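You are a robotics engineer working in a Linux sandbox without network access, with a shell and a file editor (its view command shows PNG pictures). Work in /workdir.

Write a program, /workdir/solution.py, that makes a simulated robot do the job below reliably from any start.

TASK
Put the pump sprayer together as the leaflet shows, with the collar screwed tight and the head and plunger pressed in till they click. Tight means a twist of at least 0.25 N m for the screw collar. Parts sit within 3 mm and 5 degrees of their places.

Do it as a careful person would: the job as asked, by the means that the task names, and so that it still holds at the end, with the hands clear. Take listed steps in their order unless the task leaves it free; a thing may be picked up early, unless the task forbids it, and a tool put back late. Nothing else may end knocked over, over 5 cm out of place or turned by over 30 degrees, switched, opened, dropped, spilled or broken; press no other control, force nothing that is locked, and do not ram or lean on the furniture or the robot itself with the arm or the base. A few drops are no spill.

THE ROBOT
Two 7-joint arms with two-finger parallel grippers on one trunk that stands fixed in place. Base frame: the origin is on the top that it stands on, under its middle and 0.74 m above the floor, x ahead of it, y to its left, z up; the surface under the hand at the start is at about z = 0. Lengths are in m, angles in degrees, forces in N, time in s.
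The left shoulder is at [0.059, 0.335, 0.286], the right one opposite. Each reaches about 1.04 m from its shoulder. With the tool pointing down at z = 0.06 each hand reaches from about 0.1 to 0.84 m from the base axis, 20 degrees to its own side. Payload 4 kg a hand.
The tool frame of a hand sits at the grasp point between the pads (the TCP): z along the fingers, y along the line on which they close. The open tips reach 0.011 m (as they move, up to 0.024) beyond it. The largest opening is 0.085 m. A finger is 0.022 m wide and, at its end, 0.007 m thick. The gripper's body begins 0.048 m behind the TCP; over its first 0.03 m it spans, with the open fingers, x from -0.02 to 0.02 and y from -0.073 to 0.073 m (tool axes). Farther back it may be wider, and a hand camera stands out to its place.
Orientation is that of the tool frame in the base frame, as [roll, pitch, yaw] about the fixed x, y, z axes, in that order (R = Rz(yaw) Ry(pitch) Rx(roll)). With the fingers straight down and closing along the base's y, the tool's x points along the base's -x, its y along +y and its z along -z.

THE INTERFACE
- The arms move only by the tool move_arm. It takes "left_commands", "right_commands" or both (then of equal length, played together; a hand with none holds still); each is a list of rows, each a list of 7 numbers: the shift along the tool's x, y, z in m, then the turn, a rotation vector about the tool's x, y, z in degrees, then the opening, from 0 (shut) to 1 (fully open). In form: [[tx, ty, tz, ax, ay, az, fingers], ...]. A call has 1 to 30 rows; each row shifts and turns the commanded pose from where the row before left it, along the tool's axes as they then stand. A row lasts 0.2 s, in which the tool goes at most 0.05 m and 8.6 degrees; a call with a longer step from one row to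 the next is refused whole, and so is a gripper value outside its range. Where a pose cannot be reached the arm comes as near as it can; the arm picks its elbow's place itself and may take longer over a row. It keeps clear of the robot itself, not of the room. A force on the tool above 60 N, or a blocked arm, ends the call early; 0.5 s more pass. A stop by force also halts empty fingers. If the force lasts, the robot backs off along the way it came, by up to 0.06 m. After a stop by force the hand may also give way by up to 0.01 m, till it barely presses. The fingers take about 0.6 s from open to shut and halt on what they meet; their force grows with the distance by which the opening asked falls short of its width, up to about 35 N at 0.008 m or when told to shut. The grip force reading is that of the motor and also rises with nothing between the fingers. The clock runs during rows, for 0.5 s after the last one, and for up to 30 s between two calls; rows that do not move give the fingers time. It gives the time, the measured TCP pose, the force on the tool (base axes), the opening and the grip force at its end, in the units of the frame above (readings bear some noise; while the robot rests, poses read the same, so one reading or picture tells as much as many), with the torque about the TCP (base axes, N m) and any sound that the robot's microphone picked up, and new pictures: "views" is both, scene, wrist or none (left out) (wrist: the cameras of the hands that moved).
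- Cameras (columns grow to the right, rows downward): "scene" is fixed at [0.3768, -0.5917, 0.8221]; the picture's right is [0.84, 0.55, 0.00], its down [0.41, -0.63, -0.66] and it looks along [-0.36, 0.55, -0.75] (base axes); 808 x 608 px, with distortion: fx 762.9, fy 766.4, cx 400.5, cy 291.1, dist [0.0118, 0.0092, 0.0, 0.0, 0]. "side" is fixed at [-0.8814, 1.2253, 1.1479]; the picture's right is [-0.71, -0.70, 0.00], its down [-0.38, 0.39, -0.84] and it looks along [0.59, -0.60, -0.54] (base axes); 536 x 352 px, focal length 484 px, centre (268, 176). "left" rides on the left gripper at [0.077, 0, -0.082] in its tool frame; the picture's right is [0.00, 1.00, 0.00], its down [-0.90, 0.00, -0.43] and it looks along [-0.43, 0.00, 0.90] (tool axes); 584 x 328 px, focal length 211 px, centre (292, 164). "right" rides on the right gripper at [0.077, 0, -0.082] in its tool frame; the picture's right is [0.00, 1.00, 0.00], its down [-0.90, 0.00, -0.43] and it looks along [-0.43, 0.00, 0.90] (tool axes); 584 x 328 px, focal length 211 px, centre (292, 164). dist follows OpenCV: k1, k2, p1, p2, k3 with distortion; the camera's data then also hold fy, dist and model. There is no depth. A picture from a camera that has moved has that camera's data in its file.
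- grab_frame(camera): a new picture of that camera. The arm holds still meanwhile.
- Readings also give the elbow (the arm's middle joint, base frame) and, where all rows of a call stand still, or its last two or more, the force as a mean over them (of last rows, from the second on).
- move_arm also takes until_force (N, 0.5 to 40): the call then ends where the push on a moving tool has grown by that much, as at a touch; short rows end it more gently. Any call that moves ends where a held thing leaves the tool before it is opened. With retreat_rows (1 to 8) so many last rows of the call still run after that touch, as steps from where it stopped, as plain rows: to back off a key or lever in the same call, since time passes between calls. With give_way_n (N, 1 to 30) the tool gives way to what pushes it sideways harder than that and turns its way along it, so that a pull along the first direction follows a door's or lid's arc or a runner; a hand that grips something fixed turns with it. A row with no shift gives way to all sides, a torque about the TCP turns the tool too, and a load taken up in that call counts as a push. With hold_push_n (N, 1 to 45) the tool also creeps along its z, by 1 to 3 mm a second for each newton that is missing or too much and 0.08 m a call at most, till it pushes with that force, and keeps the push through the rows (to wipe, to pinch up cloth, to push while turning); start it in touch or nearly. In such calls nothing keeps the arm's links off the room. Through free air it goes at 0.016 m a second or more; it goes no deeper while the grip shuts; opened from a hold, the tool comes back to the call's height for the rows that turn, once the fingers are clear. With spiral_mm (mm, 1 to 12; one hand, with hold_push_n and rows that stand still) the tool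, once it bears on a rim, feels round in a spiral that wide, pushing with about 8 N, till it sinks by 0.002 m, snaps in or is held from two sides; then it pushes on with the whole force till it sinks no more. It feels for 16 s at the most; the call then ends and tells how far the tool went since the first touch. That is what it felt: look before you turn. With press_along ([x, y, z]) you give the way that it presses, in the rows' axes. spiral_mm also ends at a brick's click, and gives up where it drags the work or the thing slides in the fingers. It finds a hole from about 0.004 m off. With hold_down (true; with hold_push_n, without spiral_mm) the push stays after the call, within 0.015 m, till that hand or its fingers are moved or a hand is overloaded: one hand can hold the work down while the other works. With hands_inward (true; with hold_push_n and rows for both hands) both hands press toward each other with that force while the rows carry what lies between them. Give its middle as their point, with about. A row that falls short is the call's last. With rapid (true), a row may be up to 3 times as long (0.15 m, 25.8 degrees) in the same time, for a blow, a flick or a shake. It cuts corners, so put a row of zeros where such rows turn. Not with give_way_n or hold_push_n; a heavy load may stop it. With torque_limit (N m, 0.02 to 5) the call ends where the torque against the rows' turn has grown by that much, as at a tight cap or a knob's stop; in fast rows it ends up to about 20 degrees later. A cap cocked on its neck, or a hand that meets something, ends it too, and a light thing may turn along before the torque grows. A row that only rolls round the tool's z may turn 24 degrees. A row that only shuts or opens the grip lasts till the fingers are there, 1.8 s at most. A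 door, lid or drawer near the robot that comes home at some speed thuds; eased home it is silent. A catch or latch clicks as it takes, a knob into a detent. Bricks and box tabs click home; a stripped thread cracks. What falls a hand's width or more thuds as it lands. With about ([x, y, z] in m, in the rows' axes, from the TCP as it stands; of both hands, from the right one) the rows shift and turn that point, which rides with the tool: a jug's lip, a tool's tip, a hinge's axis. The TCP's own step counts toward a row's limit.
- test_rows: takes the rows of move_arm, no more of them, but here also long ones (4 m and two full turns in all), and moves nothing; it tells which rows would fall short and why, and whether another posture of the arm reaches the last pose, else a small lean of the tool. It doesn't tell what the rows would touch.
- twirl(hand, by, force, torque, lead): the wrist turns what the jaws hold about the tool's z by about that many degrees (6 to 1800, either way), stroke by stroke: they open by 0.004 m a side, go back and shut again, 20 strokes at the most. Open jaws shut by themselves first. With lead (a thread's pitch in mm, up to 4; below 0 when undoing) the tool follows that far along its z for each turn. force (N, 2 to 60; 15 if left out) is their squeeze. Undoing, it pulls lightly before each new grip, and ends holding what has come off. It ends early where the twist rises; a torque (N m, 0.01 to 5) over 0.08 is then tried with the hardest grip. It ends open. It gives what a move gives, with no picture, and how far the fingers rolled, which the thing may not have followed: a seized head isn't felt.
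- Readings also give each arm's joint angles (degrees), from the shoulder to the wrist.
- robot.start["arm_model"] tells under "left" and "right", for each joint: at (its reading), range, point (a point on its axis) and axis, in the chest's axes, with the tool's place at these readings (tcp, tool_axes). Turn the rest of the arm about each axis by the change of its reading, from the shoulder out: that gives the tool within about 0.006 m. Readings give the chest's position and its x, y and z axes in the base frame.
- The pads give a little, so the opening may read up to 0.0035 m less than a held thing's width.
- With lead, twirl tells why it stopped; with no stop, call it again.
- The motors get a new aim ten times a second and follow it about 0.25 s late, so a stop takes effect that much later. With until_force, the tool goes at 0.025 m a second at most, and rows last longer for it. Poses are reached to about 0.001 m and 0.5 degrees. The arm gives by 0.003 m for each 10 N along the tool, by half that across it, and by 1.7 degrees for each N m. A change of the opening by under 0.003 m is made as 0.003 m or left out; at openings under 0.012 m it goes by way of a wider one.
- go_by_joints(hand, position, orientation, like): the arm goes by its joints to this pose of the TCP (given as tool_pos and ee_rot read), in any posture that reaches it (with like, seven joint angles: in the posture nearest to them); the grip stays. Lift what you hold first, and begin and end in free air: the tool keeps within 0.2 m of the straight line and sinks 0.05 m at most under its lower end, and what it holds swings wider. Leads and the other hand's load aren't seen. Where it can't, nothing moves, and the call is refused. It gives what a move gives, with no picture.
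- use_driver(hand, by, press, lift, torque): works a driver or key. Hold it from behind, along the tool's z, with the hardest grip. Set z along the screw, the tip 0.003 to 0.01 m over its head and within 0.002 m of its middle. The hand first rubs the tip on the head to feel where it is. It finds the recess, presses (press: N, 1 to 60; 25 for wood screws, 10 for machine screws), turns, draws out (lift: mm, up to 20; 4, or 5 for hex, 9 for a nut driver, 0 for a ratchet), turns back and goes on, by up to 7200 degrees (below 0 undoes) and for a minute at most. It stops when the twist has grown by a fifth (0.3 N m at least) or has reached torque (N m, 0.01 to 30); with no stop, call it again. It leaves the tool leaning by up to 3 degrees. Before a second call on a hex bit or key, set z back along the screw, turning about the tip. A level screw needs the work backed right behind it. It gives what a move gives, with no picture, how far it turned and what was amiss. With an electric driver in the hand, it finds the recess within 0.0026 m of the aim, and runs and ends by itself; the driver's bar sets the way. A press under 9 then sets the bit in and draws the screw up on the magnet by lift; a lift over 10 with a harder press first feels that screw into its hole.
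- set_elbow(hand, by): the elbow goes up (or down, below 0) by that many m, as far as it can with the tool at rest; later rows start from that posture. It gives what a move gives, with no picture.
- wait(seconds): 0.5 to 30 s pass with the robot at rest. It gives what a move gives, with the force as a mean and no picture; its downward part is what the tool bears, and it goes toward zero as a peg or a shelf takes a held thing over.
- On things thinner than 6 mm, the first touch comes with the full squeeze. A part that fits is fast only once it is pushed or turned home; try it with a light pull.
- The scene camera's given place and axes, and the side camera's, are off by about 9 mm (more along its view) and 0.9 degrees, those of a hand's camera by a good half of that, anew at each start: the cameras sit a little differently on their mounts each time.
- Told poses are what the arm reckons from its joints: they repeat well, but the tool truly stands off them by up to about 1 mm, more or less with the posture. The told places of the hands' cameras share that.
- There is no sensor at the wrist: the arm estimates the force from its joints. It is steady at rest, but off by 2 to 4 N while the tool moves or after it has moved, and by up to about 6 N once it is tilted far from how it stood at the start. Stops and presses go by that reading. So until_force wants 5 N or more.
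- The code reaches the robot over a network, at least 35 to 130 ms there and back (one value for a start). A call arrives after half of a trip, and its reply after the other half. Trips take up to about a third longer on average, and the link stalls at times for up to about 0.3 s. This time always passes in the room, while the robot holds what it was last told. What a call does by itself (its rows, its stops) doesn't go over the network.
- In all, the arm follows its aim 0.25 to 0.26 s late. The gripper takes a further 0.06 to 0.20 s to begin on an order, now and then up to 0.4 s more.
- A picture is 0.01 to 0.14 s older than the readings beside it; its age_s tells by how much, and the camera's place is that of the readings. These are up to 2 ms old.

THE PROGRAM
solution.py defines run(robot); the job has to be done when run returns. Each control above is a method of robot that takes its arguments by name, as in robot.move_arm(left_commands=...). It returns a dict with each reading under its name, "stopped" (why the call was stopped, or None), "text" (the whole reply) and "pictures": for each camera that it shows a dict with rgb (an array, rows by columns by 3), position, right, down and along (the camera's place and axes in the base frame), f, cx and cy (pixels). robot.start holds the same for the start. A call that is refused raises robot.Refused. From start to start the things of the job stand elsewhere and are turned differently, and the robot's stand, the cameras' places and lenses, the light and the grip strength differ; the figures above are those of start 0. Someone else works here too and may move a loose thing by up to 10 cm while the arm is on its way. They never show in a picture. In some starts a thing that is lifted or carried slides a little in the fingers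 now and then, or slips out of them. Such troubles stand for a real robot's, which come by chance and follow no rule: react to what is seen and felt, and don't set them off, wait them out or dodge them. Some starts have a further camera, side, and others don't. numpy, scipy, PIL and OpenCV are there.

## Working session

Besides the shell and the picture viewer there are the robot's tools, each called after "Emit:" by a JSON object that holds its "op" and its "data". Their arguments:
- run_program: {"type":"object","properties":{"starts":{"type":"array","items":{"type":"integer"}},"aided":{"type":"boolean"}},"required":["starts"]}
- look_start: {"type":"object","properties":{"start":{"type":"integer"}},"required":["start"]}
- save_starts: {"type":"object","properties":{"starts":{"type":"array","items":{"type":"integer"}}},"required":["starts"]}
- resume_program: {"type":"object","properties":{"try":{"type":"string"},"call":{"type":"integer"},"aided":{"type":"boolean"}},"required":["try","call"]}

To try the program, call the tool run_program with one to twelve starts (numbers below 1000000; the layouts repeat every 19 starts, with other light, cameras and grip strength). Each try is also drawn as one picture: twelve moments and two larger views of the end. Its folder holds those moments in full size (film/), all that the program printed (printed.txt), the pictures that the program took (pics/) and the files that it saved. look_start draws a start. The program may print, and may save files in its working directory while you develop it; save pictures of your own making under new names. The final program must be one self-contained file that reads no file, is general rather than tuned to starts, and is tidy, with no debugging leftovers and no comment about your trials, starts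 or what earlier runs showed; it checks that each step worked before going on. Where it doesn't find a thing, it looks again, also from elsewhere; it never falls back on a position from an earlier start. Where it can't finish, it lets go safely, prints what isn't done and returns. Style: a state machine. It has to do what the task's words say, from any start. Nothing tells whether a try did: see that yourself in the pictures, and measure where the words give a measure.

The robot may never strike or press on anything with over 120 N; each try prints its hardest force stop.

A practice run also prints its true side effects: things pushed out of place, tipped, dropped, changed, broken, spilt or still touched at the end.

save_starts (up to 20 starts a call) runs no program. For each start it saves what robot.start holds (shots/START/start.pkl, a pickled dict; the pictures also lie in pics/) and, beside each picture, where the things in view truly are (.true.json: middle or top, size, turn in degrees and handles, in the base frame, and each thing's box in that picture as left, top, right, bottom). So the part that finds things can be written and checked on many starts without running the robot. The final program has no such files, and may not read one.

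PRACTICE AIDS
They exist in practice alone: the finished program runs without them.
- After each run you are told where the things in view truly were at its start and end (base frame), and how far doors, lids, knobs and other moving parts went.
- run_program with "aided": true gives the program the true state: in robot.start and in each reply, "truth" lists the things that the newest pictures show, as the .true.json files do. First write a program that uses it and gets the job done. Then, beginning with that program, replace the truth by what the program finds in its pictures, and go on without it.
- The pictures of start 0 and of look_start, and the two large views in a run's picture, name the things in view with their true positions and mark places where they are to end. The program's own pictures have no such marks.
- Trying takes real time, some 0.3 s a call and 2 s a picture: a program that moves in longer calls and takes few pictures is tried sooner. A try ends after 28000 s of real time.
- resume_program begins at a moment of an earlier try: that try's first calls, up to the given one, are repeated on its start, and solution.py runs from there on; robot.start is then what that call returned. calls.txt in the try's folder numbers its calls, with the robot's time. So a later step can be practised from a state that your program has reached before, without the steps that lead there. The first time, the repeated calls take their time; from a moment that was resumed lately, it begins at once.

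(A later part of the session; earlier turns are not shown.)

Emit:
{"op": "run_program", "data": {"starts": [5300,5301,5302,5303,5304,5305,5306,5307,5308,5309,5310,5311]}}

```text
start 5300: the program ran to its end; ended at 569 s after 174 calls; force stops 0; side effects: none; picture: runs/084_start5300/film.png
truly, at the start (base frame, m): neck seal middle [0.039, 0.197, 0.006], turned -101.0 degrees; pump barrel middle [0.23, 0.27, 0.092], turned -90.0 degrees; screw collar middle [0.089, -0.16, 0.011], turned -78.0 degrees; sprayer head middle [0.25, -0.248, 0.025], turned -90.0 degrees; pump plunger middle [0.23, 0.21, 0.099], turned -90.0 degrees; sprayer leaflet middle [0.453, 0.074, 0.133], turned -109.0 degrees; sprayer bottle middle [0.21, 0.0, 0.069], turned -90.0 degrees
truly, at the end (base frame, m): neck seal middle [0.21, 0.0, 0.127], turned -136.0 degrees; pump barrel middle [0.211, 0.0, 0.095], turned -91.0 degrees; screw collar middle [0.21, 0.0, 0.13], turned -62.0 degrees; sprayer head middle [0.211, 0.002, 0.156], turned -90.0 degrees; pump plunger middle [0.211, 0.0, 0.142], turned -120.0 degrees; glass polish tub middle [0.58, 0.52, 0.045], turned -72.0 degrees
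The sprayer is assembled.

start 5301: the program ran to its end; ended at 674 s after 209 calls; force stops 0; side effects: none; picture: runs/084_start5301/film.png
truly, at the start (base frame, m): neck seal middle [0.061, 0.23, 0.006], turned -125.0 degrees; pump barrel middle [0.18, 0.32, 0.092], turned -90.0 degrees; screw collar middle [0.074, -0.215, 0.011], turned -102.0 degrees; sprayer head middle [0.2, -0.198, 0.025], turned -90.0 degrees; pump plunger middle [0.18, 0.26, 0.099], turned -90.0 degrees; sprayer leaflet middle [0.372, -0.073, 0.133], turned -87.0 degrees; sprayer bottle middle [0.16, 0.05, 0.069], turned -90.0 degrees; glass polish tub middle [0.53, 0.57, 0.045], turned -72.0 degrees
truly, at the end (base frame, m): pump barrel middle [0.16, 0.049, 0.095], turned -84.0 degrees; screw collar middle [0.16, 0.05, 0.13], turned -98.0 degrees; sprayer head middle [0.16, 0.051, 0.156], turned -91.0 degrees; pump plunger middle [0.16, 0.049, 0.142], turned -100.0 degrees; glass polish tub middle [0.53, 0.57, 0.045], turned -72.0 degrees
lift (head): it has slipped out of the fingers
The sprayer is assembled.

start 5302: the program ran to its end; ended at 559 s after 173 calls; force stops 0; side effects: none; picture: runs/084_start5302/film.png
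truly, at the start (base frame, m): neck seal middle [0.095, 0.189, 0.006], turned -88.0 degrees; pump barrel middle [0.23, 0.27, 0.092], turned -90.0 degrees; screw collar middle [0.131, -0.245, 0.011], turned -59.0 degrees; sprayer head middle [0.25, -0.248, 0.025], turned -90.0 degrees; pump plunger middle [0.23, 0.21, 0.099], turned -90.0 degrees; sprayer leaflet middle [0.476, -0.063, 0.133], turned -97.0 degrees; sprayer bottle middle [0.21, 0.0, 0.069], turned -90.0 degrees; glass polish tub middle [0.58, 0.52, 0.045], turned -72.0 degrees
truly, at the end (base frame, m): neck seal middle [0.209, -0.001, 0.127], turned -125.0 degrees; screw collar middle [0.21, 0.0, 0.13], turned -64.0 degrees; sprayer head middle [0.209, 0.001, 0.157], turned -90.0 degrees; pump plunger middle [0.209, -0.001, 0.142], turned -125.0 degrees; glass polish tub middle [0.58, 0.52, 0.045], turned -72.0 degrees
The sprayer is assembled.

start 5303: the program ran to its end; ended at 585 s after 174 calls; force stops 0; side effects: none; picture: runs/084_start5303/film.png
truly, at the start (base frame, m): neck seal middle [0.111, 0.189, 0.006], turned -61.0 degrees; pump barrel middle [0.23, 0.27, 0.092], turned -90.0 degrees; screw collar middle [0.132, -0.137, 0.011], turned -85.0 degrees; sprayer head middle [0.25, -0.248, 0.025], turned -90.0 degrees; pump plunger middle [0.23, 0.21, 0.099], turned -90.0 degrees; sprayer leaflet middle [0.483, -0.043, 0.133], turned -74.0 degrees; sprayer bottle middle [0.21, 0.0, 0.069], turned -90.0 degrees
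truly, at the end (base frame, m): neck seal middle [0.209, 0.001, 0.127], turned -60.0 degrees; pump barrel middle [0.209, 0.001, 0.095], turned -84.0 degrees; screw collar middle [0.21, 0.0, 0.13], turned -93.0 degrees; sprayer head middle [0.209, 0.003, 0.157], turned -90.0 degrees; pump plunger middle [0.209, 0.001, 0.142], turned -120.0 degrees; glass polish tub middle [0.58, 0.52, 0.045], turned -72.0 degrees
The sprayer is assembled.

start 5304: the program ran to its end; ended at 619 s after 195 calls; force stops 0; side effects: none; picture: runs/084_start5304/film.png
truly, at the start (base frame, m): neck seal middle [0.215, 0.111, 0.006], turned -83.0 degrees; pump barrel middle [0.23, 0.27, 0.092], turned -90.0 degrees; screw collar middle [0.162, -0.128, 0.011], turned -128.0 degrees; sprayer head middle [0.25, -0.248, 0.025], turned -90.0 degrees; pump plunger middle [0.23, 0.21, 0.099], turned -90.0 degrees; sprayer leaflet middle [0.472, -0.028, 0.133], turned -99.0 degrees; sprayer bottle middle [0.21, 0.0, 0.069], turned -90.0 degrees
truly, at the end (base frame, m): neck seal middle [0.209, 0.0, 0.127], turned -90.0 degrees; pump barrel middle [0.209, 0.0, 0.095], turned -89.0 degrees; screw collar middle [0.21, 0.0, 0.13], turned -131.0 degrees; sprayer head middle [0.209, 0.002, 0.157], turned -90.0 degrees; pump plunger middle [0.209, 0.0, 0.142], turned -121.0 degrees; glass polish tub middle [0.58, 0.52, 0.045], turned -72.0 degrees
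lift (head): it has slipped out of the fingers
The sprayer is assembled.

start 5305: the program ran to its end; ended at 637 s after 197 calls; force stops 0; side effects: none; picture: runs/084_start5305/film.png
truly, at the start (base frame, m): neck seal middle [0.162, 0.144, 0.006], turned -112.0 degrees; pump barrel middle [0.23, 0.27, 0.092], turned -90.0 degrees; screw collar middle [0.011, -0.11, 0.011], turned -68.0 degrees; sprayer head middle [0.25, -0.248, 0.025], turned -90.0 degrees; pump plunger middle [0.23, 0.21, 0.099], turned -90.0 degrees; sprayer leaflet middle [0.501, -0.122, 0.133], turned -81.0 degrees; sprayer bottle middle [0.21, 0.0, 0.069], turned -90.0 degrees
truly, at the end (base frame, m): neck seal middle [0.209, 0.0, 0.127], turned -116.0 degrees; pump barrel middle [0.208, 0.0, 0.095], turned -77.0 degrees; screw collar middle [0.21, 0.0, 0.13], turned -62.0 degrees; sprayer head middle [0.208, 0.002, 0.156], turned -90.0 degrees; pump plunger middle [0.208, 0.0, 0.142], turned -120.0 degrees; glass polish tub middle [0.58, 0.52, 0.045], turned -72.0 degrees
The sprayer is assembled.

start 5306: the program ran to its end; ended at 590 s after 175 calls; force stops 0; side effects: none; picture: runs/084_start5306/film.png
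truly, at the start (base frame, m): neck seal middle [0.032, 0.084, 0.006], turned -73.0 degrees; pump barrel middle [0.23, 0.27, 0.092], turned -90.0 degrees; screw collar middle [0.072, -0.177, 0.011], turned -78.0 degrees; sprayer head middle [0.25, -0.248, 0.025], turned -90.0 degrees; pump plunger middle [0.23, 0.21, 0.099], turned -90.0 degrees; sprayer leaflet middle [0.443, 0.076, 0.133], turned -91.0 degrees; sprayer bottle middle [0.21, 0.0, 0.069], turned -90.0 degrees
truly, at the end (base frame, m): pump barrel middle [0.21, 0.0, 0.095], turned -91.0 degrees; screw collar middle [0.21, 0.0, 0.13], turned -62.0 degrees; sprayer head middle [0.21, 0.002, 0.157], turned -90.0 degrees; pump plunger middle [0.21, 0.0, 0.142], turned -120.0 degrees; glass polish tub middle [0.58, 0.52, 0.045], turned -72.0 degrees
The sprayer is assembled.

start 5307: the program ran to its end; ended at 625 s after 191 calls; force stops 0; side effects: none; picture: runs/084_start5307/film.png
truly, at the start (base frame, m): neck seal middle [0.095, 0.066, 0.006], turned -108.0 degrees; pump barrel middle [0.23, 0.27, 0.092], turned -90.0 degrees; screw collar middle [0.103, -0.151, 0.011], turned -61.0 degrees; sprayer head middle [0.25, -0.248, 0.025], turned -90.0 degrees; pump plunger middle [0.23, 0.21, 0.099], turned -90.0 degrees; sprayer leaflet middle [0.447, 0.098, 0.133], turned -98.0 degrees; glass polish tub middle [0.58, 0.52, 0.045], turned -72.0 degrees; sprayer bottle middle [0.21, 0.0, 0.069], turned -90.0 degrees
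truly, at the end (base frame, m): neck seal middle [0.211, -0.001, 0.127], turned -141.0 degrees; pump barrel middle [0.212, -0.001, 0.095], turned -83.0 degrees; screw collar middle [0.21, 0.0, 0.13], turned -55.0 degrees; sprayer head middle [0.211, 0.001, 0.157], turned -91.0 degrees; pump plunger middle [0.212, -0.001, 0.142], turned -125.0 degrees; glass polish tub middle [0.58, 0.52, 0.045], turned -72.0 degrees
lift (plunger): it has slipped out of the fingers
The sprayer is assembled.

start 5308: the program ran to its end; ended at 561 s after 173 calls; force stops 0; side effects: none; picture: runs/084_start5308/film.png
truly, at the start (base frame, m): neck seal middle [0.212, 0.108, 0.006], turned -67.0 degrees; pump barrel middle [0.23, 0.27, 0.092], turned -90.0 degrees; screw collar middle [0.013, -0.108, 0.011], turned -66.0 degrees; sprayer head middle [0.25, -0.248, 0.025], turned -90.0 degrees; pump plunger middle [0.23, 0.21, 0.099], turned -90.0 degrees; sprayer leaflet middle [0.481, 0.056, 0.133], turned -101.0 degrees; sprayer bottle middle [0.21, 0.0, 0.069], turned -90.0 degrees; glass polish tub middle [0.58, 0.52, 0.045], turned -72.0 degrees
truly, at the end (base frame, m): neck seal middle [0.21, 0.001, 0.127], turned -79.0 degrees; pump barrel middle [0.21, 0.002, 0.095], turned -85.0 degrees; screw collar middle [0.21, 0.0, 0.13], turned -43.0 degrees; sprayer head middle [0.21, 0.004, 0.157], turned -90.0 degrees; pump plunger middle [0.21, 0.002, 0.142], turned -120.0 degrees; glass polish tub middle [0.58, 0.52, 0.045], turned -72.0 degrees
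The sprayer is assembled.

start 5309: the program ran to its end; ended at 1530 s after 427 calls; force stops 0; side effects: none; picture: runs/084_start5309/film.png
truly, at the start (base frame, m): neck seal middle [0.081, 0.244, 0.006], turned -93.0 degrees; pump barrel middle [0.23, 0.27, 0.092], turned -90.0 degrees; screw collar middle [0.089, -0.197, 0.011], turned -69.0 degrees; sprayer head middle [0.25, -0.248, 0.025], turned -90.0 degrees; pump plunger middle [0.23, 0.21, 0.099], turned -90.0 degrees; sprayer leaflet middle [0.467, -0.084, 0.133], turned -70.0 degrees; sprayer bottle middle [0.21, 0.0, 0.069], turned -90.0 degrees
truly, at the end (base frame, m): neck seal middle [0.21, 0.0, 0.127], turned -66.0 degrees; pump barrel middle [0.209, 0.001, 0.095], turned -94.0 degrees; screw collar middle [0.21, 0.0, 0.13], turned -50.0 degrees; sprayer head middle [0.21, 0.003, 0.157], turned -90.0 degrees; pump plunger middle [0.209, 0.001, 0.142], turned -120.0 degrees; glass polish tub middle [0.58, 0.52, 0.045], turned -72.0 degrees
carry (barrel): a move was cut short: stopped (right hand): the held thing left the tool; the commanded pose is now the measured one
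take (barrel): it has moved
take (barrel): it is not where it was last seen
take (barrel): it has moved
take (barrel): it has moved
take (barrel): it has moved
take (barrel): it has moved
take (barrel): it has moved
The sprayer is assembled.

start 5310: the program ran to its end; ended at 577 s after 174 calls; force stops 0; side effects: none; picture: runs/084_start5310/film.png
truly, at the start (base frame, m): neck seal middle [0.145, 0.13, 0.006], turned -110.0 degrees; pump barrel middle [0.23, 0.17, 0.092], turned -90.0 degrees; screw collar middle [0.036, -0.176, 0.011], turned -91.0 degrees; sprayer head middle [0.25, -0.348, 0.025], turned -90.0 degrees; pump plunger middle [0.23, 0.11, 0.099], turned -90.0 degrees; sprayer leaflet middle [0.503, -0.011, 0.133], turned -98.0 degrees; sprayer bottle middle [0.21, -0.1, 0.069], turned -90.0 degrees
truly, at the end (base frame, m): neck seal middle [0.211, -0.1, 0.127], turned -147.0 degrees; pump barrel middle [0.211, -0.099, 0.095], turned -88.0 degrees; screw collar middle [0.21, -0.1, 0.13], turned -73.0 degrees; sprayer head middle [0.211, -0.097, 0.156], turned -90.0 degrees; pump plunger middle [0.211, -0.099, 0.142], turned -100.0 degrees
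The sprayer is assembled.

start 5311: the program ran to its end; ended at 595 s after 185 calls; force stops 0; side effects: none; picture: runs/084_start5311/film.png
truly, at the start (base frame, m): neck seal middle [0.139, 0.11, 0.006], turned -58.0 degrees; pump barrel middle [0.23, 0.27, 0.092], turned -90.0 degrees; screw collar middle [0.11, -0.227, 0.011], turned -52.0 degrees; sprayer head middle [0.25, -0.248, 0.025], turned -90.0 degrees; pump plunger middle [0.23, 0.21, 0.099], turned -90.0 degrees; sprayer leaflet middle [0.531, 0.068, 0.133], turned -90.0 degrees; sprayer bottle middle [0.21, 0.0, 0.069], turned -90.0 degrees
truly, at the end (base frame, m): neck seal middle [0.209, 0.0, 0.127], turned -87.0 degrees; pump barrel middle [0.208, 0.001, 0.095], turned -84.0 degrees; screw collar middle [0.21, 0.0, 0.13], turned -58.0 degrees; sprayer head middle [0.208, 0.003, 0.157], turned -91.0 degrees; pump plunger middle [0.208, 0.001, 0.142], turned -121.0 degrees; glass polish tub middle [0.58, 0.52, 0.045], turned -72.0 degrees
take (seal): it is not where it was last seen
The sprayer is assembled.
```

```bash
cd /workdir && cmp solution.py dev/final_v8.py && echo same && wc -l solution.py && python -c "import ast;ast.parse(open('solution.py').read());print('ok')" && grep -nE "open\(|truth|np\.load|pickle|imread|imwrite" solution.py | head; ls runs | tail -15
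```

```text
same
1794 solution.py
ok
081_start714
082_start714
083_start714
084_start5300
084_start5301
084_start5302
084_start5303
084_start5304
084_start5305
084_start5306
084_start5307
084_start5308
084_start5309
084_start5310
084_start5311
```

```bash
cd /workdir && cat runs/084_start5309/printed.txt | head -80; ls runs/084_start5309
```

```text
carry (barrel): a move was cut short: stopped (right hand): the held thing left the tool; the commanded pose is now the measured one
take (barrel): it has moved
take (barrel): it is not where it was last seen
take (barrel): it has moved
take (barrel): it has moved
take (barrel): it has moved
take (barrel): it has moved
take (barrel): it has moved
The sprayer is assembled.
calls.txt
film
film.png
pics
printed.txt
solution.py
```

View /workdir/runs/084_start5309/film.png

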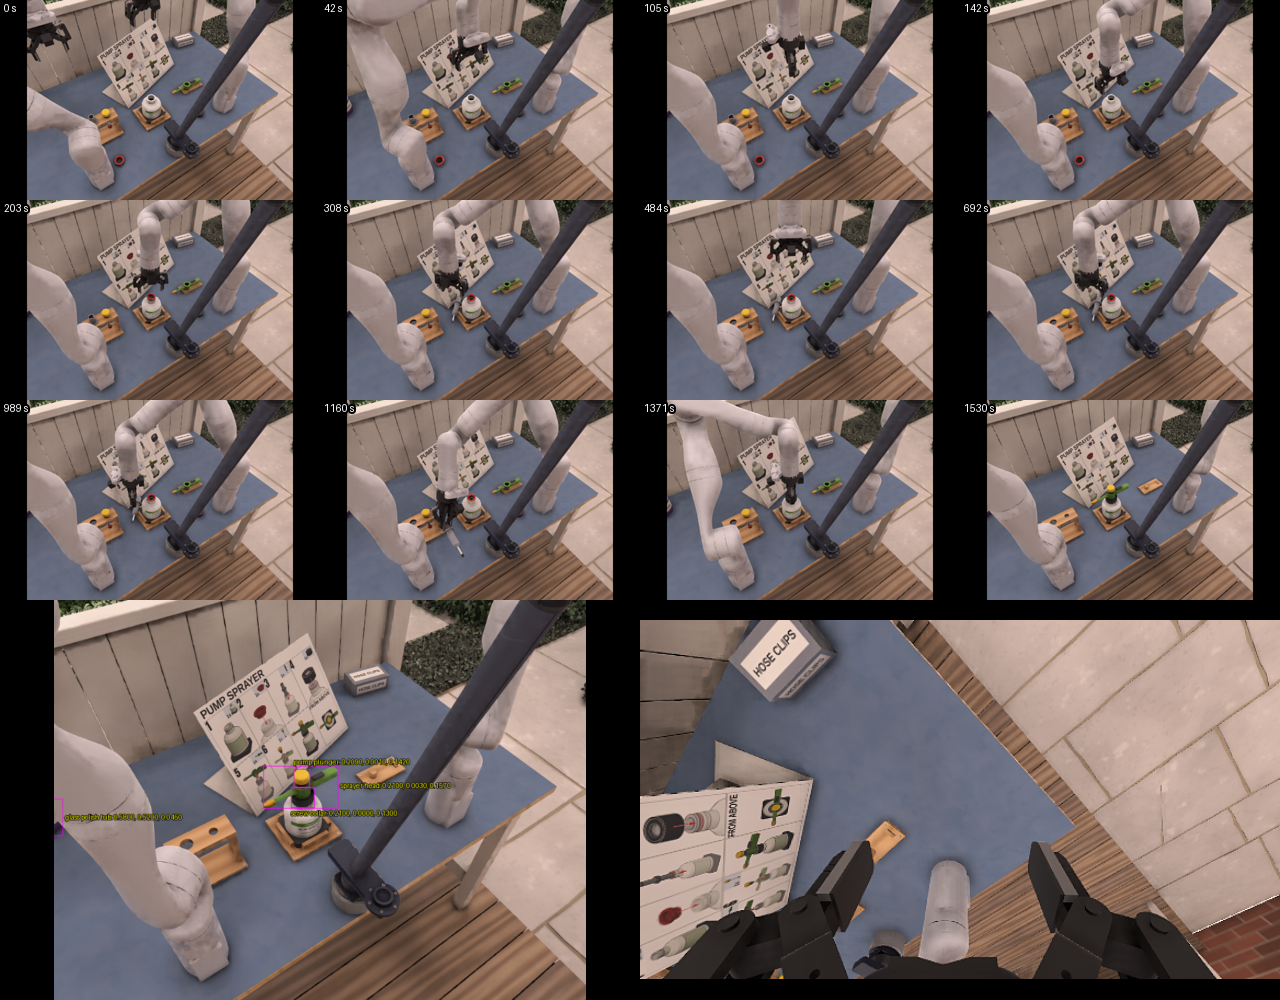

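```bash
cd /workdir && for s in 5300 5301 5302 5303 5304 5305 5306 5307 5308 5309 5310 5311; do echo "== $s"; cat runs/084_start$s/printed.txt; cmp runs/084_start$s/solution.py solution.py; done; wc -l runs/084_start5309/calls.txt; ls runs/084_start5309/pics | wc -l
```

```text
== 5300
The sprayer is assembled.
== 5301
lift (head): it has slipped out of the fingers
The sprayer is assembled.
== 5302
The sprayer is assembled.
== 5303
The sprayer is assembled.
== 5304
lift (head): it has slipped out of the fingers
The sprayer is assembled.
== 5305
The sprayer is assembled.
== 5306
The sprayer is assembled.
== 5307
lift (plunger): it has slipped out of the fingers
The sprayer is assembled.
== 5308
The sprayer is assembled.
== 5309
carry (barrel): a move was cut short: stopped (right hand): the held thing left the tool; the commanded pose is now the measured one
take (barrel): it has moved
take (barrel): it is not where it was last seen
take (barrel): it has moved
take (barrel): it has moved
take (barrel): it has moved
take (barrel): it has moved
take (barrel): it has moved
The sprayer is assembled.
== 5310
The sprayer is assembled.
== 5311
take (seal): it is not where it was last seen
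The sprayer is assembled.
426 runs/084_start5309/calls.txt
220
```

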